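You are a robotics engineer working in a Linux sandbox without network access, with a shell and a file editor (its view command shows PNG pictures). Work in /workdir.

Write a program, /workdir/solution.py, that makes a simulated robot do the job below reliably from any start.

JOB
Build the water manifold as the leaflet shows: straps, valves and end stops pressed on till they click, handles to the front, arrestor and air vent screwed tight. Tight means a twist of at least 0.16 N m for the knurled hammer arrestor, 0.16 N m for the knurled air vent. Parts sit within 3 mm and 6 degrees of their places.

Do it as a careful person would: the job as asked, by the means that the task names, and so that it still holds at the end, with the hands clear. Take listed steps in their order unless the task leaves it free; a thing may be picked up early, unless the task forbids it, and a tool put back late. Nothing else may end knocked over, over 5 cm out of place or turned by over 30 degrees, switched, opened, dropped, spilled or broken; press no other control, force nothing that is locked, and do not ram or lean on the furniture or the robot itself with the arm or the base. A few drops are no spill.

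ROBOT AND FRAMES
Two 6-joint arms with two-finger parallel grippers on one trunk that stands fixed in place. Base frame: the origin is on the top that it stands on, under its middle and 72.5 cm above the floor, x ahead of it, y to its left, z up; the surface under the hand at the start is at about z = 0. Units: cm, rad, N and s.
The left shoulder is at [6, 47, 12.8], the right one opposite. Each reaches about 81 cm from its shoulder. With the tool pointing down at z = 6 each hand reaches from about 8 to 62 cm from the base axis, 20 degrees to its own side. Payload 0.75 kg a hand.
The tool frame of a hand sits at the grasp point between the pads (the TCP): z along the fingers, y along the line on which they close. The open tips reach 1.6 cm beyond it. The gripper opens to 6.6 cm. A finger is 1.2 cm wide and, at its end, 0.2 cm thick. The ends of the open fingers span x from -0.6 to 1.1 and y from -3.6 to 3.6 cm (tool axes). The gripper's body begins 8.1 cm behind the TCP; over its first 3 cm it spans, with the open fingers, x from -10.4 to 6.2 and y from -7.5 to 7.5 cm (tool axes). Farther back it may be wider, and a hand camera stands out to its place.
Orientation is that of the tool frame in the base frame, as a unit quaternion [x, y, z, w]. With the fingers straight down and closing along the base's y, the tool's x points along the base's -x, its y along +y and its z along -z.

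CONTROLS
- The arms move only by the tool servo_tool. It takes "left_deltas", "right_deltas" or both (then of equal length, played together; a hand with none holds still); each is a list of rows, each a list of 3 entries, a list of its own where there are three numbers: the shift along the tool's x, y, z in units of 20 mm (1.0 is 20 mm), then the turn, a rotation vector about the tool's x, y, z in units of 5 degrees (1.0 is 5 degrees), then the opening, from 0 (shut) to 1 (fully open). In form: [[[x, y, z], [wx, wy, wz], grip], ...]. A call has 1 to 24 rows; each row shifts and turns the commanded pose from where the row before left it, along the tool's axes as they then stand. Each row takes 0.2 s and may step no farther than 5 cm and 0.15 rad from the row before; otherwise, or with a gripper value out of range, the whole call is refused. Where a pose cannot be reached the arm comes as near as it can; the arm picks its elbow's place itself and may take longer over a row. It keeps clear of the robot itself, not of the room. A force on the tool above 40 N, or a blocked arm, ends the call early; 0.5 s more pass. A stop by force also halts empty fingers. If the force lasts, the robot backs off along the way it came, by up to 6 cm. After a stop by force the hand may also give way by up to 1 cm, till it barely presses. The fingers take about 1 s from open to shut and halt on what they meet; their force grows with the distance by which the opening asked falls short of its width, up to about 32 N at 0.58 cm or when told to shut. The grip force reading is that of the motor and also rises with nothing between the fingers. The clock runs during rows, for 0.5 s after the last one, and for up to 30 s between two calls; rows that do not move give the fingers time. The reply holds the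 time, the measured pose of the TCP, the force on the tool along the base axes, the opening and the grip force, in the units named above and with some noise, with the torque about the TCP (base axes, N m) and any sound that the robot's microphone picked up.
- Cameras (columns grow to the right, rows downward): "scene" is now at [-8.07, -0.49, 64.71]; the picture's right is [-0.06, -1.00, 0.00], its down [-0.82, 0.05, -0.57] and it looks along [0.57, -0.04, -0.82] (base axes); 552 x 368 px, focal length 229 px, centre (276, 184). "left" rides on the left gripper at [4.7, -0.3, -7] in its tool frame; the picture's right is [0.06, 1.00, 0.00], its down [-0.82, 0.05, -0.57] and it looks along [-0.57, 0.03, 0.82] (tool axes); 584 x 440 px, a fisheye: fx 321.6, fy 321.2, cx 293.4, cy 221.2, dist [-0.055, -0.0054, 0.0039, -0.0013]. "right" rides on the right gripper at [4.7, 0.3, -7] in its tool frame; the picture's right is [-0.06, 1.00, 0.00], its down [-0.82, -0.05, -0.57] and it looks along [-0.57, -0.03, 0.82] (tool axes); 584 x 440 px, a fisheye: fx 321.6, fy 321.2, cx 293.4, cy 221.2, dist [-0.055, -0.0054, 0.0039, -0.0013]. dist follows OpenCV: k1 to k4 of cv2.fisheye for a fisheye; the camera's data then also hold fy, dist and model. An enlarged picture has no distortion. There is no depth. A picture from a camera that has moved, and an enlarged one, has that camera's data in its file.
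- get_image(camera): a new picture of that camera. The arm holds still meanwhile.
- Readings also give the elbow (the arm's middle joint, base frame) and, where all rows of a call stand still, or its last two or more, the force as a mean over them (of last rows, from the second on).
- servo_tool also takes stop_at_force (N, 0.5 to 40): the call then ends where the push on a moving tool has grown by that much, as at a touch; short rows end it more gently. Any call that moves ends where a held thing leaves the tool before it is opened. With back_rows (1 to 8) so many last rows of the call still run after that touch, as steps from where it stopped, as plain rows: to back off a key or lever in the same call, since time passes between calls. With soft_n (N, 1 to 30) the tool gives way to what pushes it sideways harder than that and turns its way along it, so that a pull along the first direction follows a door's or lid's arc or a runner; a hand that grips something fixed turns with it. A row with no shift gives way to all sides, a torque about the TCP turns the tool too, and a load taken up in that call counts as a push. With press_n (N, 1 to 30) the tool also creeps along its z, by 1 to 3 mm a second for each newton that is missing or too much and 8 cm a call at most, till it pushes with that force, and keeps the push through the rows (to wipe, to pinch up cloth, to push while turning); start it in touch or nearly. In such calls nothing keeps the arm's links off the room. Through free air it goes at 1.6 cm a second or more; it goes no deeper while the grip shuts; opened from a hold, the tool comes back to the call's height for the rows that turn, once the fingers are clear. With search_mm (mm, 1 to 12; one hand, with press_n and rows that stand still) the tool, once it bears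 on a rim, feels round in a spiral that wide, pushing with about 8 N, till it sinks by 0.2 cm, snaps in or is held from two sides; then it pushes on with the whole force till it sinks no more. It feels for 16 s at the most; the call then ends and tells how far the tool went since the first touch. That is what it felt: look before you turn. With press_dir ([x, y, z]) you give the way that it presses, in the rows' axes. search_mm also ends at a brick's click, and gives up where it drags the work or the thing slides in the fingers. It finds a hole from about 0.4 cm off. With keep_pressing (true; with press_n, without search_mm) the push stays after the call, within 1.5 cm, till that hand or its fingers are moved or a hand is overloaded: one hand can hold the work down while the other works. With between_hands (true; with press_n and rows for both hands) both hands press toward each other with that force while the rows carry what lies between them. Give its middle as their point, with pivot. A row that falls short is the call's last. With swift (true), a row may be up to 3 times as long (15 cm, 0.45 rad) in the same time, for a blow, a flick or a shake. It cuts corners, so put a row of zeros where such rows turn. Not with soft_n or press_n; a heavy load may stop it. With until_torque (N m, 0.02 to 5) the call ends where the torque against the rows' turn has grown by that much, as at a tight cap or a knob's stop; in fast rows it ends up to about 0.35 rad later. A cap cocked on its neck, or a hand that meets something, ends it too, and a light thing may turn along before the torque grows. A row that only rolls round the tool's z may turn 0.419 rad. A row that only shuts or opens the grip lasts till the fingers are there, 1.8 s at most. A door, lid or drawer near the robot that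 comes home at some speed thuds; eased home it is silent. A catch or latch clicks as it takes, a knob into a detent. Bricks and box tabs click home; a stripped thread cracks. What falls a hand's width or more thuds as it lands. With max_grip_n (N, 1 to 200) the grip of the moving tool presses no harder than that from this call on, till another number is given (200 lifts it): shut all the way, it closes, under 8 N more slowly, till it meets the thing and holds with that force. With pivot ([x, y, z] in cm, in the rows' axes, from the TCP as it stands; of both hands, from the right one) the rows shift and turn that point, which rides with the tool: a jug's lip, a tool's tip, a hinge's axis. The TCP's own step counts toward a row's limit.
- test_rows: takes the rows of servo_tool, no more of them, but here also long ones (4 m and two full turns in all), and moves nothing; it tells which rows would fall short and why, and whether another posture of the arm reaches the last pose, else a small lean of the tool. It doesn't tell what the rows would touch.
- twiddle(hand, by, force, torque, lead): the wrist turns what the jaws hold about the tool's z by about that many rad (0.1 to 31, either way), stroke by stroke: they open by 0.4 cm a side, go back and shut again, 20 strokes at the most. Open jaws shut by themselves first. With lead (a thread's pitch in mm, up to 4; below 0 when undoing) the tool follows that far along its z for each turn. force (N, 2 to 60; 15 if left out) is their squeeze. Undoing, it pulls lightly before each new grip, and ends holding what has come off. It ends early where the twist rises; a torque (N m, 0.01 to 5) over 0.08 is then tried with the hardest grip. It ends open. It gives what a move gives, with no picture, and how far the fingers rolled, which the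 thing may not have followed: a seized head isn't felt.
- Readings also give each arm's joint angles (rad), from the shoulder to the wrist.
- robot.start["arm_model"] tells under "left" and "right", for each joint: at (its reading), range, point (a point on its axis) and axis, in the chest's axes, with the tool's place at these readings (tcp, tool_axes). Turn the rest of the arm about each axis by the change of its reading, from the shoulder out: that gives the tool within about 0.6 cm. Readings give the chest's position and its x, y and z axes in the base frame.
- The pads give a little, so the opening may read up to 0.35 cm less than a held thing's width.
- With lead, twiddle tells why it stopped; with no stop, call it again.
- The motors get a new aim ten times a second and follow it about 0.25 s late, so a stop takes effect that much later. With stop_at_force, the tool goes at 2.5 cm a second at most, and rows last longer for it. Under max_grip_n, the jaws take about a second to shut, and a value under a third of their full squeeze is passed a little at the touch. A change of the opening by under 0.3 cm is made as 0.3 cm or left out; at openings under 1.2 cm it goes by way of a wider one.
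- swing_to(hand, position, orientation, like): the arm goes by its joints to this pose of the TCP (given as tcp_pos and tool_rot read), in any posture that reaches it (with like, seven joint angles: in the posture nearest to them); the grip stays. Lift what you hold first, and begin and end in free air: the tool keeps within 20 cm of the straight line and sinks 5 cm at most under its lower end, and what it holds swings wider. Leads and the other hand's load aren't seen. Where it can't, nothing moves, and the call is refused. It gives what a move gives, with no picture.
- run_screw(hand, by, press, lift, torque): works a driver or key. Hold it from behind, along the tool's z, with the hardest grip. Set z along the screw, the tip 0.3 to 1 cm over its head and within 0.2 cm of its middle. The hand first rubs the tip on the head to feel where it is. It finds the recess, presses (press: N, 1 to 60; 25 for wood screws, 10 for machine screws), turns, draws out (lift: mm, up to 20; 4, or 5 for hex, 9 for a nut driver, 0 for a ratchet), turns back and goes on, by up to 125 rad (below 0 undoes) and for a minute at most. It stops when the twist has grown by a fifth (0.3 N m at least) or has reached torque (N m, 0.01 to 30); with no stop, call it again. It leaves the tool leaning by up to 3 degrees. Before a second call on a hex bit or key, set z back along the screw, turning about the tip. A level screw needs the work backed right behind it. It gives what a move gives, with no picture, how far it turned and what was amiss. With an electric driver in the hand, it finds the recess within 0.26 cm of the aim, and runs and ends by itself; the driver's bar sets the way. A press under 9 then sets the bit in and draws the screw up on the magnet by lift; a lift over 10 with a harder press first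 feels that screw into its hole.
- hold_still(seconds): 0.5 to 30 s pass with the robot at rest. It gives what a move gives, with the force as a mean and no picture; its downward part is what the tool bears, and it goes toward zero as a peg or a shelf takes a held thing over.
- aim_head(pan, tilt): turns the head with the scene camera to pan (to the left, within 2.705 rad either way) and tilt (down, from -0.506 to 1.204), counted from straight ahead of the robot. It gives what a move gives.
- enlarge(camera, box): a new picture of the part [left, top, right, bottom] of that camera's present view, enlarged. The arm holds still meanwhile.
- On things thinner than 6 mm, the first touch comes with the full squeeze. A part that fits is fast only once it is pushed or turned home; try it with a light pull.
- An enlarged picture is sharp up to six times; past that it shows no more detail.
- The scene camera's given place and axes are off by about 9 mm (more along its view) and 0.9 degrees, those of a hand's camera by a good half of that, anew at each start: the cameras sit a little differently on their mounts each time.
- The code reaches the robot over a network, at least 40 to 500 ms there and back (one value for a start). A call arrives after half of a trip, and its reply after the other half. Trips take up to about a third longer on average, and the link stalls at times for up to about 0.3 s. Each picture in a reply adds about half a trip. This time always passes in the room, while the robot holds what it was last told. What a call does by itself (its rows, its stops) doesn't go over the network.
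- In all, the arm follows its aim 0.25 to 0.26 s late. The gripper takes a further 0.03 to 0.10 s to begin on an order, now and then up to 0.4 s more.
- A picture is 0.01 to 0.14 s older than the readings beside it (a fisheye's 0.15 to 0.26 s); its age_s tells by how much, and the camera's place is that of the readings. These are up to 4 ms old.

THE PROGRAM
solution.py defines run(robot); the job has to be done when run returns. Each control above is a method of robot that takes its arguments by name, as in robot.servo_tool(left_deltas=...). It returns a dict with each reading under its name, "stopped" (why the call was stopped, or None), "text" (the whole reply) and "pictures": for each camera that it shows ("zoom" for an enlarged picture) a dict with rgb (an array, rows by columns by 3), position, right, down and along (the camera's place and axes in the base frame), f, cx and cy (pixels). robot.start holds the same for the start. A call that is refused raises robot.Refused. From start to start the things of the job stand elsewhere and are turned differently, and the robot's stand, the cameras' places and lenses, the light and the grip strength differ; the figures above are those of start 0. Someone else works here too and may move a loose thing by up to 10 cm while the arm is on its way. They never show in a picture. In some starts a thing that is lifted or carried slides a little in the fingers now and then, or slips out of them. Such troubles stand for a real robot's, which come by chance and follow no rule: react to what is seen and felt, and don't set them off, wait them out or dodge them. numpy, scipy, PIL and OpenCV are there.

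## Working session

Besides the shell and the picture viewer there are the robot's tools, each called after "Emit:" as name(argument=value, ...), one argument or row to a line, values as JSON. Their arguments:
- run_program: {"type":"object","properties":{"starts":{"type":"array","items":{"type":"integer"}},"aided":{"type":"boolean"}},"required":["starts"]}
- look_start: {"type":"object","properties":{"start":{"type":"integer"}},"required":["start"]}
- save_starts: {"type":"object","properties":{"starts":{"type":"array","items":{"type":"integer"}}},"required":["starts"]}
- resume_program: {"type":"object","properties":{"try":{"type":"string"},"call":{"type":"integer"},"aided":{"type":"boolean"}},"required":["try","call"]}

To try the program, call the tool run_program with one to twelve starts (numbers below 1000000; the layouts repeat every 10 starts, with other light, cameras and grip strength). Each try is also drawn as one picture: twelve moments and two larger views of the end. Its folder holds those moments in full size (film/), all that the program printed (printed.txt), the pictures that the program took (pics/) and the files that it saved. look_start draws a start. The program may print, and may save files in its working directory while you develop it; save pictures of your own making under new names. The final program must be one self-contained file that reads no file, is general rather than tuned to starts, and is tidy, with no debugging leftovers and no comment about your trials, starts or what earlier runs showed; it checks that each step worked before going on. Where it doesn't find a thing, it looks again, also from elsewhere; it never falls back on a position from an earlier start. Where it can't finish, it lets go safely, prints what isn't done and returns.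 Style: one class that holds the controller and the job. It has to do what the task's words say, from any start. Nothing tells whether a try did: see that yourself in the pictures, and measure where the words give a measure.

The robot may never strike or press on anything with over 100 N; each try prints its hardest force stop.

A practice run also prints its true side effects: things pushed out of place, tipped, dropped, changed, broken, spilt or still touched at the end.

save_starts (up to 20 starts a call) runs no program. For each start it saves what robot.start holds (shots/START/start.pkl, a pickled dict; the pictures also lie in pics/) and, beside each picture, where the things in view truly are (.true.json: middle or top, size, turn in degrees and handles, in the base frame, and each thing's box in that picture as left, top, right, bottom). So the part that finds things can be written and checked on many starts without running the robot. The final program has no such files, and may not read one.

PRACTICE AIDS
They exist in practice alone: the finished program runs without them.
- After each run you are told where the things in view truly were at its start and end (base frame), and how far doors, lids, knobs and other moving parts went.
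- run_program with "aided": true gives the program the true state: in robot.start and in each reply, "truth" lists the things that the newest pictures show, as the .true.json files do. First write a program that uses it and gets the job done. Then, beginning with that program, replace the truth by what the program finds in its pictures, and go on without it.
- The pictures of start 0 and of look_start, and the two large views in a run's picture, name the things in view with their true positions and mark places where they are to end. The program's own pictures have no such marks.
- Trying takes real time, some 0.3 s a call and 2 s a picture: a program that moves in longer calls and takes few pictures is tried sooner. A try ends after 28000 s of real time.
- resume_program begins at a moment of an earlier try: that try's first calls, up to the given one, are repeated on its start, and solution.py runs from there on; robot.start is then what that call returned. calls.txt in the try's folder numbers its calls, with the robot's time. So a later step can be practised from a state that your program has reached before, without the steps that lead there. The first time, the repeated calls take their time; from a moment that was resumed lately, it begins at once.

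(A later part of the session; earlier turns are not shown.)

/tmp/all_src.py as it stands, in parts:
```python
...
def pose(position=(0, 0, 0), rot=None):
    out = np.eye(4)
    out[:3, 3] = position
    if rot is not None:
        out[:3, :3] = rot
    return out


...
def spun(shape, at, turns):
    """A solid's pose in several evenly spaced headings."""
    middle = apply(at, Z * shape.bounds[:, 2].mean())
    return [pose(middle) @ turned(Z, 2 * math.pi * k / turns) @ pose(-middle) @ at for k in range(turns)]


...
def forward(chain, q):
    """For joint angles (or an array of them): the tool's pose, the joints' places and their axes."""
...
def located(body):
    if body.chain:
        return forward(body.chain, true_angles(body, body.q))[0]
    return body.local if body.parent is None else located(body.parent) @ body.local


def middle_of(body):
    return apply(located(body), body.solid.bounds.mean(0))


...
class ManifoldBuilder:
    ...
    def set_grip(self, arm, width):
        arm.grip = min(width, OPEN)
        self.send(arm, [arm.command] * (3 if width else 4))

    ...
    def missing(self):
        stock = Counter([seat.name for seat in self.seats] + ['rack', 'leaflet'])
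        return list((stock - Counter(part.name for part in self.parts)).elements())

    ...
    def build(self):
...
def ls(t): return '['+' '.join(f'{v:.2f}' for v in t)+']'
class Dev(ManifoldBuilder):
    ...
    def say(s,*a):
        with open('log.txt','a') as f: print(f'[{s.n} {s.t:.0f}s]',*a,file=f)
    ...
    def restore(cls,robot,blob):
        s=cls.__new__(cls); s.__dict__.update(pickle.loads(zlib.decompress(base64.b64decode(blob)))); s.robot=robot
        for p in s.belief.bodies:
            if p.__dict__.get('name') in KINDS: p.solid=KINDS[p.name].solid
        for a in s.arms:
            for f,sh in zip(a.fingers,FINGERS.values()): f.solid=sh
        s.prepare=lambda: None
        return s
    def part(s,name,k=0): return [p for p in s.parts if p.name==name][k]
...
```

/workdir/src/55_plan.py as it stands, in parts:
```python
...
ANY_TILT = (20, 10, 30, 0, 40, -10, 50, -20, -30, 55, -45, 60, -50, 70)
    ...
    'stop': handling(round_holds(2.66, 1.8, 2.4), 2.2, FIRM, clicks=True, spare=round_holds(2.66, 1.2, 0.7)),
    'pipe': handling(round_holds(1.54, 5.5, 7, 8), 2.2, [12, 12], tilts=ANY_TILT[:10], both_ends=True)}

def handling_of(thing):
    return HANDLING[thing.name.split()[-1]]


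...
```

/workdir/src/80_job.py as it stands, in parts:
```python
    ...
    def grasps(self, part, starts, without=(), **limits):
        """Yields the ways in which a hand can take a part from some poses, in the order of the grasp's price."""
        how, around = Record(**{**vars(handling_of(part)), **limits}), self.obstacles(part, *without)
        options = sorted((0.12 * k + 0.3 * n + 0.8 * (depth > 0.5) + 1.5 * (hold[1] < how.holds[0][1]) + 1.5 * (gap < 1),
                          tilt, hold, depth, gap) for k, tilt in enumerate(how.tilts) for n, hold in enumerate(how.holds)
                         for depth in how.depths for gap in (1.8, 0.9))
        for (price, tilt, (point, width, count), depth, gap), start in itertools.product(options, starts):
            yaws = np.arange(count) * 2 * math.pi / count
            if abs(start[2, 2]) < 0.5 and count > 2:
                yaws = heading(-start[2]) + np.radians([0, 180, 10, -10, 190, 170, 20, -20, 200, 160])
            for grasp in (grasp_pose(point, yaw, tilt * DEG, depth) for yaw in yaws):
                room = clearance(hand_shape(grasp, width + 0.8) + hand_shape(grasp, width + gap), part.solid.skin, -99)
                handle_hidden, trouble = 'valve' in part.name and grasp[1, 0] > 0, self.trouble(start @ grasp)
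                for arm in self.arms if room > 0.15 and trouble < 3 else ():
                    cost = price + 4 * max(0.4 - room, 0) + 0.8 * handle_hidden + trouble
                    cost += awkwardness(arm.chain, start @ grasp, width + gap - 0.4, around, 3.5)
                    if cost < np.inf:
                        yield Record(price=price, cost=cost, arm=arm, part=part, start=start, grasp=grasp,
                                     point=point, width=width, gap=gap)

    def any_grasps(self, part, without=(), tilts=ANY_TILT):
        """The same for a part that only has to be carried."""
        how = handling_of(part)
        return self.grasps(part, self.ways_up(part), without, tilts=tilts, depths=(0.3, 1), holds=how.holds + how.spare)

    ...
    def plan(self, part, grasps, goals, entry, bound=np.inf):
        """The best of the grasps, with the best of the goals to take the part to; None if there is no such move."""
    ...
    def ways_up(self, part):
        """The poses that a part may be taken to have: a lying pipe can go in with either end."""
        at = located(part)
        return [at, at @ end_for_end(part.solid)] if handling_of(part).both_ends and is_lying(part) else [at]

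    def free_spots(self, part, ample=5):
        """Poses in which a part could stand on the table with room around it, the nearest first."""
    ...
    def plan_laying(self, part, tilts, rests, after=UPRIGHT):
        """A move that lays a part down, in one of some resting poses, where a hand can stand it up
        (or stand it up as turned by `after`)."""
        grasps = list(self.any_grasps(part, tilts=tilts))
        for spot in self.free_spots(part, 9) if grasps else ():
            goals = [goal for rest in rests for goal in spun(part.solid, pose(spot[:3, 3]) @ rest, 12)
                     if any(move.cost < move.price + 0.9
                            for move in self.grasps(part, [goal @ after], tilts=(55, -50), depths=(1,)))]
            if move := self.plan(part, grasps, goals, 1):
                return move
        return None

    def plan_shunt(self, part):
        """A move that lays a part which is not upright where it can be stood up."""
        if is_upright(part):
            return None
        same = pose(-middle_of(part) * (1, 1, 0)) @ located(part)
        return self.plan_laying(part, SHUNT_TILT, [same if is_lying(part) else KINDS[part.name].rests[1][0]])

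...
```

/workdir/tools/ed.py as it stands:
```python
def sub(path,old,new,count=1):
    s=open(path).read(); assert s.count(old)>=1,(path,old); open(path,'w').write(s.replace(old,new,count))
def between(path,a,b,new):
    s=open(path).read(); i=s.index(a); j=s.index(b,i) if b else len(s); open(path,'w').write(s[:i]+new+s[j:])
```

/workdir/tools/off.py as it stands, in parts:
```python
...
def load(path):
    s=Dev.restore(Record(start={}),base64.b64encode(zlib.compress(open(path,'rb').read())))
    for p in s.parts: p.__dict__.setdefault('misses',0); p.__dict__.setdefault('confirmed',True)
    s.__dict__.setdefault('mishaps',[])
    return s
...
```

```bash
cd /workdir && cat src/70_sense.py; cat /tmp/t12.py
```

```text
    # ------------------------------------------------------------ looking

    def picture(self, camera, box=None):
        if box is None:
            return self.call('get_image', camera=camera)['pictures'][camera]
        return self.call('enlarge', camera=camera, box=[int(v) for v in box])['pictures']['zoom']

    def hand_view(self, arm):
        return balanced(make_view(self.picture(arm.side, WIDE), located(arm.camera)), arm.camera)

    def panorama(self):
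        """A sharp view of the whole work area from the head."""
        whole = self.picture('scene')
        self.head.local = camera_pose(whole)
        corners = project(make_view(whole, self.head.local), [(-6, 40, 0), (-6, -40, 0), (58, 45, 10), (58, -45, 10)])
        low, high = np.maximum(corners.min(0), 0), np.minimum(corners.max(0), whole['rgb'].shape[1::-1])
        spans = [((a, (a + b) / 2 + 2), ((a + b) / 2 - 2, b)) for a, b in zip(low, high)]
        tiles = [self.picture('scene', (xs[0], ys[0], xs[1], ys[1])) for xs, ys in itertools.product(*spans)]
        return balanced(make_view(mosaic(whole, tiles), located(self.scene)), self.scene)

    def hiding(self, camera):
        """The parts of the robot that may stand in a camera's way."""
        return self.fixtures + [item for arm in self.arms if arm.camera is not camera
                                for item in arm_shape(arm.chain, true_angles(arm, arm.q), arm.width)]

    def shown(self, camera):
        return self.parts + (camera.parent.fingers if camera.parent.chain else [])

    def canvas(self, view, camera, without=()):
        things = [(body.solid, located(body)) for body in self.shown(camera) if body not in without]
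        return make_canvas(view, self.hiding(camera) + things)

    def match(self, view, camera, rough=(), guess=0):
        """Brings the belief into line with a view; notes for each part how much shows and how well it matched."""
        shown = self.shown(camera)
        wanted = [body for body in shown if body.name != 'leaflet' or camera is self.scene]
        counts, shares = register(self.belief, view, camera, shown, self.hiding(camera), wanted, rough, guess)
        for body, count, share in zip(shown, counts, shares):
            body.seen, body.fit = count, share
            if camera is not self.scene and count > 12 and share > 0.4:
                body.confirmed = True
        view.pose = located(camera)

    def family(self, part):
        return [other for other in self.parts if rides_on(other, part)]

    def agreement(self, part=None):
        """How well a part with all that it bears, or else all parts, matched the last view; 1 if too little showed."""
        family = self.family(part) if part else self.parts
        seen = sum(other.seen for other in family)
        return sum(other.seen * other.fit for other in family) / seen if seen > 12 else 1.0

    def orient(self, view, arm):
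        """Matches a view of a hand's camera that may be far from where it is read, from several first guesses."""
        before, best = memo(self.belief), (-1, None)
        guesses = np.zeros((12, len(self.belief.cov)))
        guesses[1:, arm.slot] = np.random.default_rng(0).multivariate_normal(0 * ARM_DOUBT, before[0][arm.slot, arm.slot], 11)
        for guess in guesses:
            recall(self.belief, before)
            self.match(view, arm.camera, [arm.fingers, self.parts], guess)
            best = max(best, (self.agreement() % 1, memo(self.belief)), key=lambda item: item[0])
            if best[0] > 0.56:
                break
        recall(self.belief, best[1])

    def unsettle(self, part, shift):
        """Allows for a part having slid by about so much, in the fingers or on what it stands on."""
        if part.parent in self.arms:
            loosen(self.belief, part, (shift, 0.02, shift, 0.005, shift / 4, 0.01), located(part.parent))
        else:
            size = np.ptp(part.solid.bounds, axis=0).max()
            loosen(self.belief, part, (shift, shift, 0.01, 0.002, 0.002, 2 * shift / size))

    def match_widely(self, view, camera, needed):
        """Matches a view; needed parts that fit it badly are also sought farther off."""
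        before = memo(self.belief)
        self.match(view, camera)
        for part in needed:
            score, after = self.agreement(part), memo(self.belief)
            if score < 0.9:
                recall(self.belief, before)
                self.unsettle(part, 0.8)
                self.match(view, camera, [self.family(part)])
                if not score + 0.08 < self.agreement(part) < 1:
                    recall(self.belief, after)

    def look(self, arm, *needed, enough=0.42):
        """Matches a new picture of a hand's camera. It is a setback if the needed parts are not found in it,
        or the load on its way to them."""
        view = self.hand_view(arm)
        needed = [part for part in (arm.load, *needed) if part]
        for part in needed:
            self.unsettle(part, 0.15 if part is arm.load else 0.04)
        before = memo(self.belief)
        bars = {part: middle_of(part) for part in needed if 'bar' in part.name and part is not arm.load}
        self.match_widely(view, arm.camera, needed)
        for part in needed if needed != [arm.load] else ():
            least = 0.3 if part is arm.load else enough
            if part is self.board:
                least *= min(sum(other.seen for other in self.family(part)) / 150, 1)
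            if self.agreement(part) < least:
                recall(self.belief, before)
                if part not in (arm.load, self.board):
                    self.refute(part)
                    self.seek(view, arm.camera)
                raise Setback(f'the {part.name} is not where it was thought to be')
        if any(np.linalg.norm(middle_of(bar) - expected) > 0.7 for bar, expected in bars.items()):
            raise Setback('a bar has been moved, and its stubs could be mistaken for one another')
        self.stale |= any(part.seen > 25 and part.fit < 0.2 for part in self.loose())

    def sight_handle(self, arm, part):
        """Has a look from above at a standing valve if it is not clear which way its handle points.
        Returns whether the hand has moved for that."""
        doubt = math.sqrt(self.belief.cov[part.slot, part.slot][5, 5])
        if 'valve' in part.name and not is_lying(part) and doubt > 1.3 * DEG:
            tool = self.viewpoint(arm, middle_of(part), heading(located(part)[:3, 1]), 22)
            if tool is not None:
                self.travel(arm, tool)
                self.look(arm, self.board if rides_on(part, self.board) else part)
                return True
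        return False

    # ------------------------------------------------------------ finding the parts

    @property
    def board(self):
        return self.seats[0].part

    def next_seat(self):
        return next((seat for seat in self.seats if not seat.done), None)

    def missing(self):
        stock = Counter([seat.name for seat in self.seats] + ['rack', 'leaflet'])
        return list((stock - Counter(part.name for part in self.parts)).elements())

    def add_part(self, name, at, parent, doubt):
        part = add_body(self.belief, np.zeros(6), name=name, solid=KINDS[name].solid, local=at, seen=0, fit=0,
                        confirmed=False, misses=0)
        attach(self.belief, part, parent, at, doubt)
        self.parts.append(part)
        return part

    def vacate(self, part):
        for seat in self.seats:
            if seat.part is part:
                seat.part, seat.fast, seat.done = None, False, False

    def forget(self, part):
        for other in self.family(part):
            self.parts.remove(other)
            self.vacate(other)
        for arm in self.arms:
            if arm.load is part:
                arm.load = None

    def refute(self, part):
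        self.refuted.append(middle_of(part))
        self.forget(part)

    def seek(self, view, camera):
        """Searches a view for the parts that are missing, the large ones first."""
        self.seek_kinds(view, camera, ['board'])
        self.seek_kinds(view, camera, ['blue bar', 'red bar', 'rack'])
        self.seek_in_rack(view, camera)
        self.seek_kinds(view, camera, ['leaflet'])
        self.seek_kinds(view, camera, HANDLING)
        self.seek_on_seat(view, camera)

    def seek_kinds(self, view, camera, kinds):
        """Searches the table for missing parts of some kinds, and the board too once something has gone astray."""
        def possible(points, level):
            if level:
                return (np.abs(apply(inv(located(self.board)), points)[..., :2]) < (18, 8.5)).all(-1)
            x, (far, wide) = points[..., 0], (100, 30) if 'leaflet' in kinds else (66, 52)
            allowed = (x > -12) & (x < far) & (np.abs(points[..., 1]) < wide)
            return allowed * np.where((x > self.edges[0]) & (x < self.edges[1]), 1, 0.4)

        names = [name for name in self.missing() if name in kinds or name.split()[-1] in kinds]
        if not names:
            return
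        standing = [(part.solid, located(part)) for part in self.parts if part.name not in ('board', 'leaflet')]
        levels = (0, 1.8) if self.refuted and self.board else (0,)
        for name, at in search(self.canvas(view, camera), names, possible, levels, standing):
            middle = apply(at, KINDS[name].solid.bounds.mean(0))
            if camera is not self.scene or all(np.linalg.norm(middle - spot) > 1.2 for spot in self.refuted):
                part = self.add_part(name, at, None, ON_TABLE * (0.5 if kinds is HANDLING else 1.5))
                if name == 'board':
                    self.seats[0].part, self.seats[0].done = part, True
        self.match(view, camera)

    def seek_on_seat(self, view, camera):
        """Tells whether a missing part has landed on the seat that it was meant for."""
        seat = self.next_seat()
        if seat and seat.base and seat.base.part and not seat.part and seat.name in self.missing():
            canvas, shape = self.canvas(view, camera), KINDS[seat.name].solid
            tried = [lifted(at, height) for at in spun(shape, place_of(seat), 12 if 'valve' in seat.name else 1)
                     for height in (0.2, 1)]
            at, sure = appraise(canvas, shape, max(tried, key=lambda at: gain_of(canvas, shape, at)))
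            if sure > SURE and gain_of(canvas, shape, at) > 1.5:
                seat.part = self.add_part(seat.name, at, seat.base.part, (0.1, 0.1, 0.4, 0.02, 0.02, 0.1))
                self.match(view, camera)

    def seek_in_rack(self, view, camera):
        """Tells in which holes of the rack the missing pipes stand."""
        names = {name for name in self.missing() if 'pipe' in name}
        for rack in [part for part in self.parts if part.name == 'rack' and names]:
            canvas = self.canvas(view, camera)
            options = [(gain_of(canvas, KINDS[name].solid, at), name, at)
                       for name in names for at in located(rack) @ HOLES]
            for gain, name, at in sorted(options, key=lambda option: -option[0]):
                pipes = [(pipe.solid, located(pipe)) for pipe in self.family(rack) if pipe is not rack]
                if gain > 0.5 and name in self.missing() and not overlaps(KINDS[name].solid, at, pipes):
                    self.add_part(name, at, rack, (0.05, 0.05, 0.02, 0.01, 0.01, 0))
            self.match(view, camera)

    def refind_board(self, view):
        """Finds the board, with all that is on it, near where it stood."""
        board, family = self.board, self.family(self.board)
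        world = compose([(part.solid, inv(located(board)) @ located(part)) for part in family])
        whole = kind(make_solid(world.blocks, world.cones, world.material[:-1]), WOOD,
                     (turned(Z, heading(located(board)[:3, 0]) - 45 * DEG), 90))
        canvas = self.canvas(view, self.scene, family)
        at = proposals(canvas, whole, project(canvas, middle_of(board)).astype(int), 0)
        if at:
            attach(self.belief, board, None, at[0], ON_TABLE)
            self.match(view, self.scene)

    def drop_absent(self, least):
        """Gives up the loose parts that matched the last view badly."""
        fast = [seat.part for seat in self.seats if seat.done] + [arm.load for arm in self.arms]
        for part in list(self.parts):
            if part in self.parts and part not in fast and self.agreement(part) < least:
                self.forget(part)

    def survey(self):
        """Checks with the head's camera that all is where it is thought to be, and searches for what is not."""
        view = self.panorama()
        if self.parts:
            self.match_widely(view, self.scene, [self.board] if self.board else [])
        else:
            self.edges = table_top(view)
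        if self.board and self.agreement(self.board) < 0.35:
            self.refind_board(view)
        self.drop_absent(0.33)
        self.seek(view, self.scene)
        self.stale = False

    def inspect(self, arm, tool):
        """Looks over the table from a pose of a hand, for parts that have gone and for those that are missing."""
        self.travel(arm, tool)
        view = self.hand_view(arm)
        self.orient(view, arm)
        if self.agreement() > 0.45:
            self.drop_absent(0.3)
            self.seek(view, arm.camera)

    def viewpoint(self, arm, target, bearing, distance=33):
        """A tool pose from which a hand's camera looks down at a point, as nearly as it can from that bearing."""
        points = self.obstacles()
        for turn, slant in itertools.product((0, 45, -45, 90, -90, 135, -135, 180), (15, 30)):
            camera = pose(target) @ turned(Z, bearing + turn * DEG) @ turned(Y, -slant * DEG) @ pose(Z * distance)
            tool = camera @ pose(rot=np.c_[Y, X, -Z]) @ inv(arm.camera.local)
            q = inverse(arm.chain, tool)
            if ease(arm.chain, q) > 0.1 and room_at(arm.chain, q, OPEN, points) > 1.9:
                return tool
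        return None

    def inspect_spot(self, spot, bearing):
        """Has the nearer hand look down at a spot. Returns whether it could."""
        arm = self.arms[int(spot[1] < 0)]
        tool = None if arm.load else self.viewpoint(arm, spot, bearing)
        if tool is not None:
            arm.grip = OPEN
            self.inspect(arm, tool)
        return tool is not None

    def confirm(self):
        """Looks from nearby at the loose parts that only the head's camera has seen."""
        for part in self.loose():
            if part in self.parts and not part.confirmed:
                in_view = self.inspect_spot(middle_of(part), 0) and part.seen > 12
                if part in self.parts and not part.confirmed and (in_view or not self.accessible(part)):
                    self.refute(part)

    def hunt(self, name):
        """Looks for a missing part with the hands' cameras, all over the table and from two sides."""
        last = self.refuted[-1] if self.refuted else np.array([10, 0, 0])
        spots = [np.array([x, y, 0.0]) for x in (10, 28, 46) for y in (-32, -11, 11, 32)]
        spots.sort(key=lambda spot: np.linalg.norm(spot - last))
        for bearing, spot in itertools.product((0, math.pi), [last * (1, 1, 0)] + spots):
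            if name in self.missing():
                self.inspect_spot(spot, bearing)

    def calibrate(self, arm):
        """Lets a hand's camera see the table from two places, which shows how the arm's readings are off."""
        side = math.copysign(1, arm.chain.shoulder[1])
        arm.grip = OPEN
        self.inspect(arm, pose((22, side * 14, 23)) @ turned(Z, -side * 50 * DEG) @ DOWN)
        arm.grip = 3.6
        self.inspect(arm, pose((24, side * 26, 18)) @ turned(Z, -side * 20 * DEG) @ turned(Y, -20 * DEG) @ DOWN)
import sys; sys.path.insert(0,'/workdir/tools')
from off import *
import glob,time
os.chdir('/tmp')
def tilt(g): return round(math.degrees(math.atan2(-g[2,0],-g[2,2])))
rng=np.random.default_rng(int(sys.argv[1]))
for cp,name,rest in eval(sys.argv[2]):
  s=load(sorted(glob.glob(f'/workdir/runs/034_start154/cp_{cp:02d}_*.pkl'))[0]); seat=s.seats[cp]
  part=[p for p in s.loose() if p.name==name][0]
  for p in s.loose():
    if p.name==name and p is not part: s.forget(p)
  tree=cKDTree(s.obstacles(part)[:,:2]); n=0
  while n<4:
    x,y,h=rng.uniform(10,45),rng.uniform(-40,40),rng.uniform(-180,180)
    at=pose((x,y,0))@turned(Z,h*DEG)@KINDS[name].rests[rest][0]
    if tree.query(apply(at,part.solid.skin)[:,:2])[0].min()<1 or math.hypot(x-6,abs(y)-47)<15.5 or (abs(x-located(s.board)[0,3])<10 and abs(y-located(s.board)[1,3])<20): continue
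    n+=1; attach(s.belief,part,None,at,ON_TABLE); t=time.time(); out=[]
    for k in range(4):
        if s.plan_fitting(part,s.ways_up(part),place_of(seat)): out.append('fit'); break
        m=s.plan_detour(part,place_of(seat)); w='detour'
        if not m: m=s.plan_shunt(part); w='shunt'
        if not m: out.append('NONE acc=%s'%s.accessible(part)); break
        out.append(f'{w}{m.cost:.1f}/{tilt(m.grasp)}'); part.local=m.goal
    print(name,rest,f'({x:.0f},{y:.0f}) {h:.0f}',*out,f'{time.time()-t:.0f}s',flush=True)
```

```bash
cd /workdir && cat tools/devclass.py tools/off.py tools/build.py; ls exp; cat src/40_arm.py
```

```text
# ======== DEV
import pickle, time, zlib, base64, sys, traceback
np.set_printoptions(precision=2, suppress=True, linewidth=220)
import types
sys.modules['devrec']=types.ModuleType('devrec'); sys.modules['devrec'].Record=Record; Record.__module__='devrec'
def overlay(view,items,wanted=None,spacing=4,col=(255,0,255)):
    w=compose(items); e=visible_edges(view,w,list(range(len(items))) if wanted is None else wanted,spacing,1.0)
    im=np.clip(view.rgb*1.25,0,255).astype(np.uint8)
    q=np.round(project(view,e.point)).astype(int); im[q[:,1],q[:,0]]=col
    return im
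def tw(t): return np.r_[t[:3],t[3:]/DEG]
def ls(t): return '['+' '.join(f'{v:.2f}' for v in t)+']'
class Dev(ManifoldBuilder):
    n=0; t=0; truth=None; view=None; seat=None
    def say(s,*a):
        with open('log.txt','a') as f: print(f'[{s.n} {s.t:.0f}s]',*a,file=f)
    def call(s,control,**k):
        s.n+=1; r=super().call(control,**k); s.t=r.get('t',s.t); s.truth=r.get('truth',s.truth)
        if 't' in r:
            s.r={a:b for a,b in r.items() if a!='pictures'}
            keep=' | '.join(l for l in r['text'].split('\n') if not l.startswith(('t:','left_','right_','left joints','right joints','chest','head pan','stopped')) and 'stops so far' not in l)
            if r['stopped'] or keep.strip() and not keep.startswith('All'): s.say('  >',control,r['stopped'] or '',keep[:200],r.get('heard',''))
        return r
    def draw(s,view,camera):
        shown=s.shown(camera); view.pose=located(camera)
        im=overlay(view,[(b.solid,located(b)) for b in shown]+s.hiding(camera),list(range(len(shown))))
        cv2.imwrite(f'ov_{s.n:04d}_{camera.name}.jpg',im[:,:,::-1],[cv2.IMWRITE_JPEG_QUALITY,88])
    def hand_view(s,arm): s.view=super().hand_view(arm); return s.view
    def panorama(s): s.view=super().panorama(); return s.view
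    def poor(s,lim=0.5): return ' '.join(f'{b.name.replace(" ","_")}:{b.seen:.0f}/{b.fit:.2f}' for b in s.parts if b.seen>12 and b.fit<lim and b.name!='leaflet')
    def match_widely(s,view,camera,needed):
        super().match_widely(view,camera,needed); s.last=[round(float(s.agreement(p)),2) for p in needed]
    def look(s,arm,*needed,**k):
        l0=arm.load.local.copy() if arm.load else None; n0=[located(p) for p in needed]; load=arm.load
        try: super().look(arm,*needed,**k)
        except Setback: s.say('  failed look',s.last); raise
        finally:
            s.draw(s.view,arm.camera)
            s.say('  look',' '.join(f'{p.name.replace(" ","_")} {sum(o.seen for o in s.family(p)):.0f}/{s.agreement(p):.2f}'+(f' moved {ls(tw(offset(located(p),a)))}' if np.abs(offset(located(p),a)[:3]).max()>0.25 else '') for p,a in zip(needed,n0)),
                  f'load {load.seen:.0f}/{load.fit:.2f} '+(f'slid {ls(tw(offset(inv(l0),inv(load.local))))}' if np.abs(offset(load.local,l0)[:3]).max()>0.25 else '') if load else '','| poor',s.poor())
    def survey(s):
        t0=time.process_time(); super().survey(); s.draw(s.view,s.scene); s.say('SURVEY',f'{time.process_time()-t0:.0f}s missing',s.missing(),'poor',s.poor(0.55))
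    def seek(s,view,camera):
        super().seek(view,camera); s.draw(view,camera)
    def add_part(s,name,at,*a):
        p=super().add_part(name,at,*a); s.say('  found',name,ls(middle_of(p)),'up',round(at[2,2],1),'yaw',round(heading(at[:3,0])/DEG)); return p
    def forget(s,part): s.say('  forget',part.name,ls(middle_of(part)),f'{part.seen:.0f}/{part.fit:.2f}'); super().forget(part)
    def pick(s,move):
        g=move.grasp; s.say('PICK',move.part.name,ls(middle_of(move.part)),move.arm.side,f'cost {move.cost:.2f} tilt {math.degrees(math.atan2(-g[2,0],-g[2,2])):.0f} h {move.point} w {move.width} gap {move.gap} hid {int(g[1,0]>0)}','flip' if not np.allclose(move.start,located(move.part),atol=0.5) else '','to',ls(move.goal[:3,3]))
        super().pick(move); s.say('  in hand',ls(tw(offset(inv(move.part.local),g))),'w',move.arm.width,'grip',s.r[move.arm.side+'_gripper_force'])
    def settle(s,arm,tool,*a):
        n=s.n; super().settle(arm,tool,*a); s.say('  settled',s.n-n,ls(tw(offset(located(arm),tool))))
    def press(s,arm,force,rows,**k):
        a=located(arm); r=super().press(arm,force,rows,**k)
        if 'until_torque' in k: s.say(f'  stroke {len(rows)} rows, off {ls(tw(offset(located(arm),a)))} T {arm.twist:.2f} F',s.r[arm.side+'_wrist_force'],'q',ls(arm.q),r)
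        else: s.say('  press',force,k or '','went',ls(tw(offset(located(arm),a))),'over',round(s.height_over(arm,place_of(s.seat)),2) if arm.load else '','F',s.r[arm.side+'_wrist_force'],'w',arm.width)
        return r
    def push(s,arm,force):
        a=located(arm); super().push(arm,force)
        s.say('  push',force,'went',ls(tw(offset(located(arm),a))),'F',s.r[arm.side+'_wrist_force'],'T',s.r[arm.side+'_ft_torque'],'w',arm.width,'q',ls(arm.q))
    def plan_stroke(s,part):
        m=super().plan_stroke(part); g=m.grasp; s.say('STROKE',m.arm.side,len(m.run),f'tilt {math.degrees(math.atan2(-g[2,0],-g[2,2])):.0f}'); return m
    def inspect_spot(s,spot,b): s.say('INSPECT',ls(spot),b); super().inspect_spot(spot,b)
    def turn_over(s,part): s.say('TURN OVER',part.name); super().turn_over(part)
    def sight_handle(s,arm,part):
        sd=lambda: math.sqrt(s.belief.cov[part.slot,part.slot][5,5])/DEG
        a,y=sd(),heading(located(part)[:3,0]); r=super().sight_handle(arm,part)
        if 'valve' in part.name: s.say(f'  handle sd {a:.1f}',f'SIGHT -> {sd():.1f} turned {wrap(heading(located(part)[:3,0])-y)/DEG:.1f}' if r else '')
        return r
    def put_down(s,arm,*a):
        s.say('PUT DOWN',arm.load.name); super().put_down(arm,*a)
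    def tighten(s,arm):
        q=arm.q[5]; r=super().tighten(arm); s.say(f'  tighten {arm.q[5]-q:.2f} T {arm.twist:.2f} F',s.r[arm.side+'_wrist_force'],r); return r
    def fill(s,seat):
        s.seat=seat; s.say('FILL',s.seats.index(seat),seat.name)
        try: super().fill(seat)
        except Setback as e: s.say('SETBACK',e); raise
        s.say('DONE',seat.name,f'misfit {s.misfit(seat):.2f}',ls(tw(offset(seat.part.local,seat.at))),f'{seat.part.seen:.0f}/{seat.part.fit:.2f}')
    def recover(s,*a):
        try: super().recover(*a)
        except Setback as e: s.say('SETBACK in recover',e); raise
    def attempt(s,seat):
        if seat.tries<4: s.checkpoint(f'{s.seats.index(seat):02d}')
        return super().attempt(seat)
    def checkpoint(s,tag):
        d={a:b for a,b in s.__dict__.items() if a not in('robot','view','prepare')}
        things=[b for b in s.belief.bodies if b.__dict__.get('name') in KINDS]
        for p in things: p.solid=None
        pickle.dump(d,open(f'cp_{tag}_{s.n}.pkl','wb'))
        for p in things: p.solid=KINDS[p.name].solid
    @classmethod
    def restore(cls,robot,blob):
        s=cls.__new__(cls); s.__dict__.update(pickle.loads(zlib.decompress(base64.b64decode(blob)))); s.robot=robot
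        for p in s.belief.bodies:
            if p.__dict__.get('name') in KINDS: p.solid=KINDS[p.name].solid
        for a in s.arms:
            for f,sh in zip(a.fingers,FINGERS.values()): f.solid=sh
        s.prepare=lambda: None
        return s
    def part(s,name,k=0): return [p for p in s.parts if p.name==name][k]
    def state(s,tag,arm,ref=None):
        s.say(tag,arm.side,'tcp',located(arm)[:3,3],'' if ref is None else ('off',tw(offset(located(arm),ref)).round(2).tolist()),'F',s.r[arm.side+'_wrist_force'],'T',s.r[arm.side+'_ft_torque'],'w',arm.width,s.r[arm.side+'_gripper_force'])
def run(robot):
    s=Dev.restore(robot,BLOB) if 'BLOB' in globals() else Dev(robot)
    try: s.build()
    except Exception: s.say(traceback.format_exc()); raise
"""offline access to a checkpoint: from off import *; s=load('runs/../cp_x.pkl')"""
import sys; sys.path.insert(0,'/workdir/tools')
from dv import *
_s=source().split('\ndef run(robot)')[0]+open('/workdir/tools/devclass.py').read(); open('/tmp/all_src.py','w').write(_s)
exec(compile(_s,'/tmp/all_src.py','exec'),globals())
def load(path):
    s=Dev.restore(Record(start={}),base64.b64encode(zlib.compress(open(path,'rb').read())))
    for p in s.parts: p.__dict__.setdefault('misses',0); p.__dict__.setdefault('confirmed',True)
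    s.__dict__.setdefault('mishaps',[])
    return s
def stream(path):
    out=[]
    with open(path,'rb') as f:
        while True:
            try: out.append(pickle.load(f))
            except EOFError: return out
"""build.py [dev] [experiment.py] [checkpoint.pkl] -> solution.py"""
import sys,zlib,base64; sys.path.insert(0,'/workdir/tools')
from dv import source
s=source()
if len(sys.argv)>1:
    s=s.split('\ndef run(robot)')[0]+open('/workdir/tools/devclass.py').read()
    for a in sys.argv[1:]:
        if a.endswith('.pkl'): s+='\nBLOB='+repr(base64.b64encode(zlib.compress(open(a,'rb').read())))+'\n'
        if a.endswith('.py'): s+=open(a).read()
compile(s,'solution.py','exec'); open('/workdir/solution.py','w').write(s); print(len(s.splitlines()),'lines')
e1.py
e10.py
e11.py
e12.py
e13.py
e14.py
e15.py
e16.py
e2.py
e3.py
e4.py
e5.py
e6.py
e7.py
e8.py
e9.py
lib.py


# ---------------------------------------------------------------- arm kinematics

JOINTS = [0, 1, 3, 4, 5, 6]


def make_chain(model, chest):
    """Link lengths, and the signs that turn readings into angles about z, y, y, z, y, z of the upright arm."""
    at, points = np.array(model['at'])[JOINTS], np.array(model['point'])[JOINTS] + chest
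    axes = unit(np.array(model['axis'])[JOINTS])
    rot, upright, links = np.eye(3), [], []
    for j, end in enumerate([*points[1:], np.array(model['tcp']) + chest]):
        upright.append(rot.T @ axes[j])
        rot = exp_rot(axes[j] * at[j]) @ rot
        links.append(rot.T @ (end - points[j]))
    sign = np.sign((np.array(upright) * [Z, Y, Y, Z, Y, Z]).sum(1))
    return Record(sign=sign, shoulder=points[1], upper=links[1] * (1, 0, 1), fore=links[2][2] + links[3][2],
                  hand=links[4][2] + links[5][2], zero=np.zeros(6),
                  limits=np.sort(np.array(model['range'])[JOINTS] * sign[:, None], axis=1))


def spins(axis, angles):
    i, j = (0, 1) if axis == 'z' else (2, 0)
    out = np.zeros(np.shape(angles) + (3, 3))
    out[..., 3 - i - j, 3 - i - j] = 1
    out[..., i, i] = out[..., j, j] = np.cos(angles)
    out[..., j, i] = np.sin(angles)
    out[..., i, j] = -out[..., j, i]
    return out


def forward(chain, q):
    """For joint angles (or an array of them): the tool's pose, the joints' places and their axes."""
    frames = list(itertools.accumulate((spins(a, q[..., j]) for j, a in enumerate('zyyzyz')), np.matmul))
    elbow = chain.shoulder + frames[1] @ chain.upper
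    wrist = elbow + frames[2][..., 2] * chain.fore
    tool = np.zeros(q.shape[:-1] + (4, 4))
    tool[..., :3, :3], tool[..., :3, 3], tool[..., 3, 3] = frames[5], wrist + frames[5][..., 2] * chain.hand, 1
    shoulder = np.broadcast_to(chain.shoulder, elbow.shape)
    return (tool, np.stack([shoulder, shoulder, elbow, wrist, wrist, wrist], -2),
            np.stack([f[..., 2 if a == 'z' else 1] for f, a in zip(frames, 'zyyzyz')], -2))


def jacobian(chain, q, point=None):
    """The twist of a point that rides on the tool (the TCP if none is given) per radian of each joint."""
    tool, places, axes = forward(chain, q)
    return np.c_[np.cross(axes, (tool[:3, 3] if point is None else point) - places), axes].T


def inverse(chain, tool, near=None):
    """Joint angles for a tool pose, elbow up, with the wrist as in `near`; None if it is out of reach."""
    reach = tool[:3, 3] - tool[:3, 2] * chain.hand - chain.shoulder
    upper, span = np.linalg.norm(chain.upper), np.linalg.norm(reach)
    bend = (span ** 2 - upper ** 2 - chain.fore ** 2) / (2 * upper * chain.fore)
    if abs(bend) > 1:
        return None
    bend, crank = math.acos(bend), math.atan2(chain.upper[0], chain.upper[2])
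    lean = math.acos(reach[2] / span) - math.atan2(chain.fore * math.sin(bend), upper + chain.fore * math.cos(bend))
    waist = heading(reach)
    rest = (spins('z', waist) @ spins('y', lean + bend)).T @ tool[:3, :3]
    q = np.array([waist, lean - crank, bend + crank, math.atan2(rest[1, 2], rest[0, 2]),
                  math.acos(np.clip(rest[2, 2], -1, 1)), math.atan2(rest[2, 1], -rest[2, 0])])
    if near is None:
        return q
    other = np.r_[q[:3], q[3] + math.pi, -q[4], q[5] + math.pi]
    return min((near + wrap(option - near) for option in (q, other)), key=lambda o: np.abs(o - near).sum())


# ---------------------------------------------------------------- the robot's own shape

def finger_solid(side):
    """The wedge at the end is exact and can be matched; the frame behind it is only enclosed."""
    return solid(block(BLACK, (-1.53, 1.7), (side * 0.39, side * 2.0), (-2.5, 1.6), ((-0.11, 0.89), (0, side * 0.16))),
                 block(OPAQUE, (-2.4, 3.5), (side * 0.2, side * 2.7), (-5.5, -2.45),
                       ((-1.6, 1.85), (side * 0.3, side * 2.1))),
                 block(OPAQUE, (-2.7, 3.5), (side * 0.2, side * 2.7), (-8.1, -5.5)))


FINGERS = {side: finger_solid(side) for side in (1, -1)}
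PALM = solid(block(OPAQUE, (-2.7, 2.7), (-7.5, 7.5), (-11.6, -8.1)), block(OPAQUE, (-4.2, 4.2), (-4.2, 4.2), (-24, -10)),
             block(OPAQUE, (-11.2, -3), (-2.6, 2.6), (-15.2, -9.8)))
LENS = solid(block(OPAQUE, (2.7, 6.3), (-1.4, 1.4), (-9, -6.7)))
UPPER_ARM = solid(block(OPAQUE, (-4, 4), (-5, 5), (-4, 33)), block(OPAQUE, (-4, 10), (-5, 5), (25, 34)))
FOREARM = solid(block(OPAQUE, (-4.2, 4.2), (-4.2, 4.2), (-4, 33)))
PEDESTAL = solid(lathe(OPAQUE, [(0, 12), (2.5, 12), (6, 7), (17, 7)]), block(OPAQUE, (-26, 0), (-8, 8), (0, 4)))
MAST = solid(lathe(OPAQUE, [(0, 6), (2, 6), (7, 3.5)]),
             block(OPAQUE, (-4, 3), (-2.8, 2.8), (0, 50), ((-19, -12.5), (-3.8, 3.8))))


def hand_shape(tool, width):
    """The solids of a hand, with their poses."""
    return [*[(shape, tool @ pose(Y * side * width / 2)) for side, shape in FINGERS.items()], (PALM, tool), (LENS, tool)]


def arm_shape(chain, q, width):
    tool, places, _ = forward(chain, q)
    return [*hand_shape(tool, width), (UPPER_ARM, pose(places[1], spins('z', q[0]) @ spins('y', q[1]))),
            (FOREARM, pose(places[2], spins('z', q[0]) @ spins('y', q[1] + q[2])))]
```

```bash
cd /workdir && python3 - <<'E'
import sys; sys.path.insert(0,'tools')
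from ed import *
sub('src/55_plan.py',"[12, 12], tilts=ANY_TILT[:10], both_ends=True)}","[12, 12], tilts=ANY_TILT[:10], depths=(0.3, 1, 1.3),\n                     both_ends=True)}")
sub('src/80_job.py',"return self.grasps(part, self.ways_up(part), without, tilts=tilts, depths=(0.3, 1), holds=how.holds + how.spare)",
 "return self.grasps(part, self.ways_up(part), without, tilts=tilts, depths={*how.depths, 1},\n                           holds=how.holds + how.spare)")
sub('src/80_job.py',"0.8 * (depth > 0.5)","max(depth - 0.3, 0)")
between('src/80_job.py',"        grasps = list(self.any_grasps(part, tilts=tilts))\n","    def plan_shunt",'''        grasps, depth = list(self.any_grasps(part, tilts=tilts)), max(1, *handling_of(part).depths)
        for extra, spot in itertools.product((0.9, 2.5), self.free_spots(part, 9) if grasps else ()):
            goals = [goal for rest in rests for goal in spun(part.solid, pose(spot[:3, 3]) @ rest, 12)
                     if any(move.cost < move.price + extra + 2 * (depth - 1)
                            for move in self.grasps(part, [goal @ after], tilts=(55, -50), depths=[depth]))]
            if move := self.plan(part, grasps, goals, 1):
                return move
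        return None

''')
E
sed -n '/def plan_laying/,/def plan_stroke/p' src/80_job.py; ls runs/034_start154/cp_* | head -30
cd tools; (OMP_NUM_THREADS=1 timeout 500 python3 /tmp/t12.py 1 "[(15,'blue pipe',0),(20,'red pipe',0)]" > /tmp/o1.txt 2>&1 &) ; OMP_NUM_THREADS=1 timeout 500 python3 /tmp/t12.py 2 "[(13,'end stop',2),(13,'end stop',1)]"; cat /tmp/o1.txt
```

```text
    def plan_laying(self, part, tilts, rests, after=UPRIGHT):
        """A move that lays a part down, in one of some resting poses, where a hand can stand it up
        (or stand it up as turned by `after`)."""
        grasps, depth = list(self.any_grasps(part, tilts=tilts)), max(1, *handling_of(part).depths)
        for extra, spot in itertools.product((0.9, 2.5), self.free_spots(part, 9) if grasps else ()):
            goals = [goal for rest in rests for goal in spun(part.solid, pose(spot[:3, 3]) @ rest, 12)
                     if any(move.cost < move.price + extra + 2 * (depth - 1)
                            for move in self.grasps(part, [goal @ after], tilts=(55, -50), depths=[depth]))]
            if move := self.plan(part, grasps, goals, 1):
                return move
        return None

    def plan_shunt(self, part):
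        """A move that lays a part which is not upright where it can be stood up."""
        if is_upright(part):
            return None
        same = pose(-middle_of(part) * (1, 1, 0)) @ located(part)
        return self.plan_laying(part, SHUNT_TILT, [same if is_lying(part) else KINDS[part.name].rests[1][0]])

    def plan_stroke(self, part):
runs/034_start154/cp_01_25.pkl
runs/034_start154/cp_02_58.pkl
runs/034_start154/cp_03_81.pkl
runs/034_start154/cp_04_107.pkl
runs/034_start154/cp_05_133.pkl
runs/034_start154/cp_06_195.pkl
runs/034_start154/cp_07_256.pkl
runs/034_start154/cp_08_290.pkl
runs/034_start154/cp_09_329.pkl
runs/034_start154/cp_10_374.pkl
runs/034_start154/cp_11_433.pkl
runs/034_start154/cp_12_459.pkl
runs/034_start154/cp_13_481.pkl
runs/034_start154/cp_14_501.pkl
runs/034_start154/cp_15_522.pkl
runs/034_start154/cp_16_554.pkl
runs/034_start154/cp_17_587.pkl
runs/034_start154/cp_18_609.pkl
runs/034_start154/cp_19_632.pkl
runs/034_start154/cp_20_653.pkl
end stop 2 (13,8) 82 shunt3.6/-130 detour2.8/55 fit 31s
end stop 2 (17,-36) -81 NONE acc=True 78s
end stop 2 (32,37) 66 shunt2.8/-130 detour1.9/50 fit 26s
end stop 2 (28,31) 99 shunt2.9/-130 detour1.7/50 fit 31s
end stop 1 (21,34) -10 detour1.7/50 fit 9s
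end stop 1 (34,-31) -142 detour3.2/50 fit 8s
end stop 1 (17,31) 65 detour5.1/55 fit 9s
end stop 1 (40,12) -34 shunt0.8/90 detour2.0/50 fit 25s
blue pipe 0 (28,36) -128 fit 6s
blue pipe 0 (43,-15) -28 shunt1.5/90 fit 54s
blue pipe 0 (11,20) 14 fit 5s
blue pipe 0 (22,23) -71 detour4.1/70 fit 30s
red pipe 0 (26,-29) -35 fit 5s
red pipe 0 (20,-27) 169 fit 5s
red pipe 0 (28,-31) 44 detour3.3/70 fit 15s
```

```bash
cd /workdir && cat > exp/e17.py <<'E'

# drop test: the fingers let go once per seat while carrying
class Drop(Dev):
    dropped=(); rng=None; FIRST=1
    def follow(s,arm,postures):
        if s.rng is None: s.rng=np.random.default_rng(int(abs(s.robot.start['left_tcp_pos'][0])*1000))
        k=s.seats.index(s.seat) if s.seat else 0
        if arm.load and arm.grip==0 and k not in s.dropped and k>=s.FIRST and len(postures)>3:
            far=np.linalg.norm(forward(arm.chain,np.array(postures[-1]))[0][:2,3]-located(arm)[:2,3])>4
            if far or s.rng.random()<0.4:
                s.dropped+=(k,); n=max(1,int(len(postures)*(s.rng.uniform(0.1,0.6) if far else s.rng.uniform(0.5,1))))
                super().follow(arm,postures[:n]); s.say('DROP',arm.load.name,ls(middle_of(arm.load)))
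                s.set_grip(arm,arm.width+1); s.set_grip(arm,0); postures=postures[n-1:]
        super().follow(arm,postures)
    def attempt(s,seat):
        if seat.tries>=5 and s.seats.index(seat)>4:
            s.say('SKIP',seat.name); seat.done=True
            for o in s.seats:
                if o.base is seat and not seat.part: o.done=True
            return
        super().attempt(seat)
    def hunt(s,name):
        s.hunts=getattr(s,'hunts',{}); 
        if name in s.missing():
            s.hunts[name]=s.hunts.get(name,0)+1
            if s.hunts[name]>2: return
        super().hunt(name)
def run(robot):
    s=Drop.restore(robot,BLOB) if 'BLOB' in globals() else Drop(robot)
    try: s.build()
    except Exception: s.say(traceback.format_exc()); raise
E
cat tools/rec_survey.py | head -40; cd tools; (OMP_NUM_THREADS=1 timeout 570 python3 rec_survey.py 0 > /tmp/o1.txt 2>&1 &) ; OMP_NUM_THREADS=1 timeout 570 python3 rec_survey.py 1; sleep 5; cat /tmp/o1.txt
```

```text
from rec import *
LAY=pickle.load(open('/workdir/layouts.pkl','rb'))
def judge(s,k):
    T=[(n,at) for n,at in LAY[k%10]]; mid=lambda n,at: apply(at,KINDS[n].solid.bounds.mean(0))
    off=middle_of(s.board)-mid(*[t for t in T if t[0]=='board'][0]) if s.board else 0; bad=[]; used=set()
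    for p in s.parts:
        if p.name=='leaflet': continue
        c=[(np.linalg.norm(mid(n,at)+off-middle_of(p)),i,at) for i,(n,at) in enumerate(T) if n==p.name and i not in used]
        d,i,at=min(c,key=lambda x:x[0]); L=located(p)
        ang=math.degrees(math.acos(np.clip(L[:3,2]@at[:3,2],-1,1))); yaw=math.degrees(math.acos(np.clip(L[:3,1]@at[:3,1],-1,1)))
        wrong=d>1.3 or (ang>20 and not('valve' in p.name and ang>160)) or (yaw>20 and p.name.split()[-1] in('valve','bar','board'))
        if d<1.3: used.add(i)
        if wrong or p.fit<0.45: bad.append(f'{"WRONG " if wrong else ""}{p.name}{ls(middle_of(p)[:2])} d{d:.1f} a{ang:.0f} y{yaw:.0f} {p.seen:.0f}/{p.fit:.2f}')
    return ' ; '.join(bad)
if __name__=='__main__':
  G=list(everything())
  for get in G[int(sys.argv[1])::2]:
    k,st,R=get()
    if len(sys.argv)>2 and str(k) not in sys.argv[2:]: continue
    s=Dev(Record(start=st)); feed(s,R[:5]); s.n=k; t0=time.time(); s.survey(); del s.picture
    print(k,f'{time.time()-t0:.0f}s',s.edges.ravel().round(),f'{s.scene.gain:.2f} missing',s.missing(),'|',judge(s,k),flush=True)
    s.checkpoint('S')
101 55s [-11.  50.] 0.89 missing [] | 
103 32s [-9. 71.] 1.00 missing [] | 
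105 36s [-6. 77.] 1.12 missing [] | 
7 33s [-19.  63.] 0.90 missing [] | 
109 36s [-17.  60.] 0.97 missing [] | 
11 34s [-16.  93.] 0.84 missing [] | WRONG end stop[32.18 -29.57] d0.3 a180 y0 20/0.71
13 33s [-11.  74.] 0.98 missing [] | 
15 35s [-6. 78.] 1.22 missing ['vent'] | 
17 32s [-19.  62.] 0.93 missing [] | 
19 36s [-20.  63.] 0.99 missing [] | 
100 54s [-7. 71.] 0.97 missing [] | 
102 32s [-10.  72.] 0.95 missing [] | 
104 30s [-9. 74.] 1.01 missing [] | 
106 33s [-9. 75.] 1.10 missing [] | 
108 35s [-12.  70.] 1.10 missing [] | 
10 34s [-6. 77.] 0.89 missing [] | 
12 29s [-9. 75.] 0.99 missing [] | 
14 28s [-10.  72.] 1.00 missing [] | 
16 30s [-11.  71.] 0.92 missing [] | 
18 31s [-11.  71.] 1.02 missing [] | 
```

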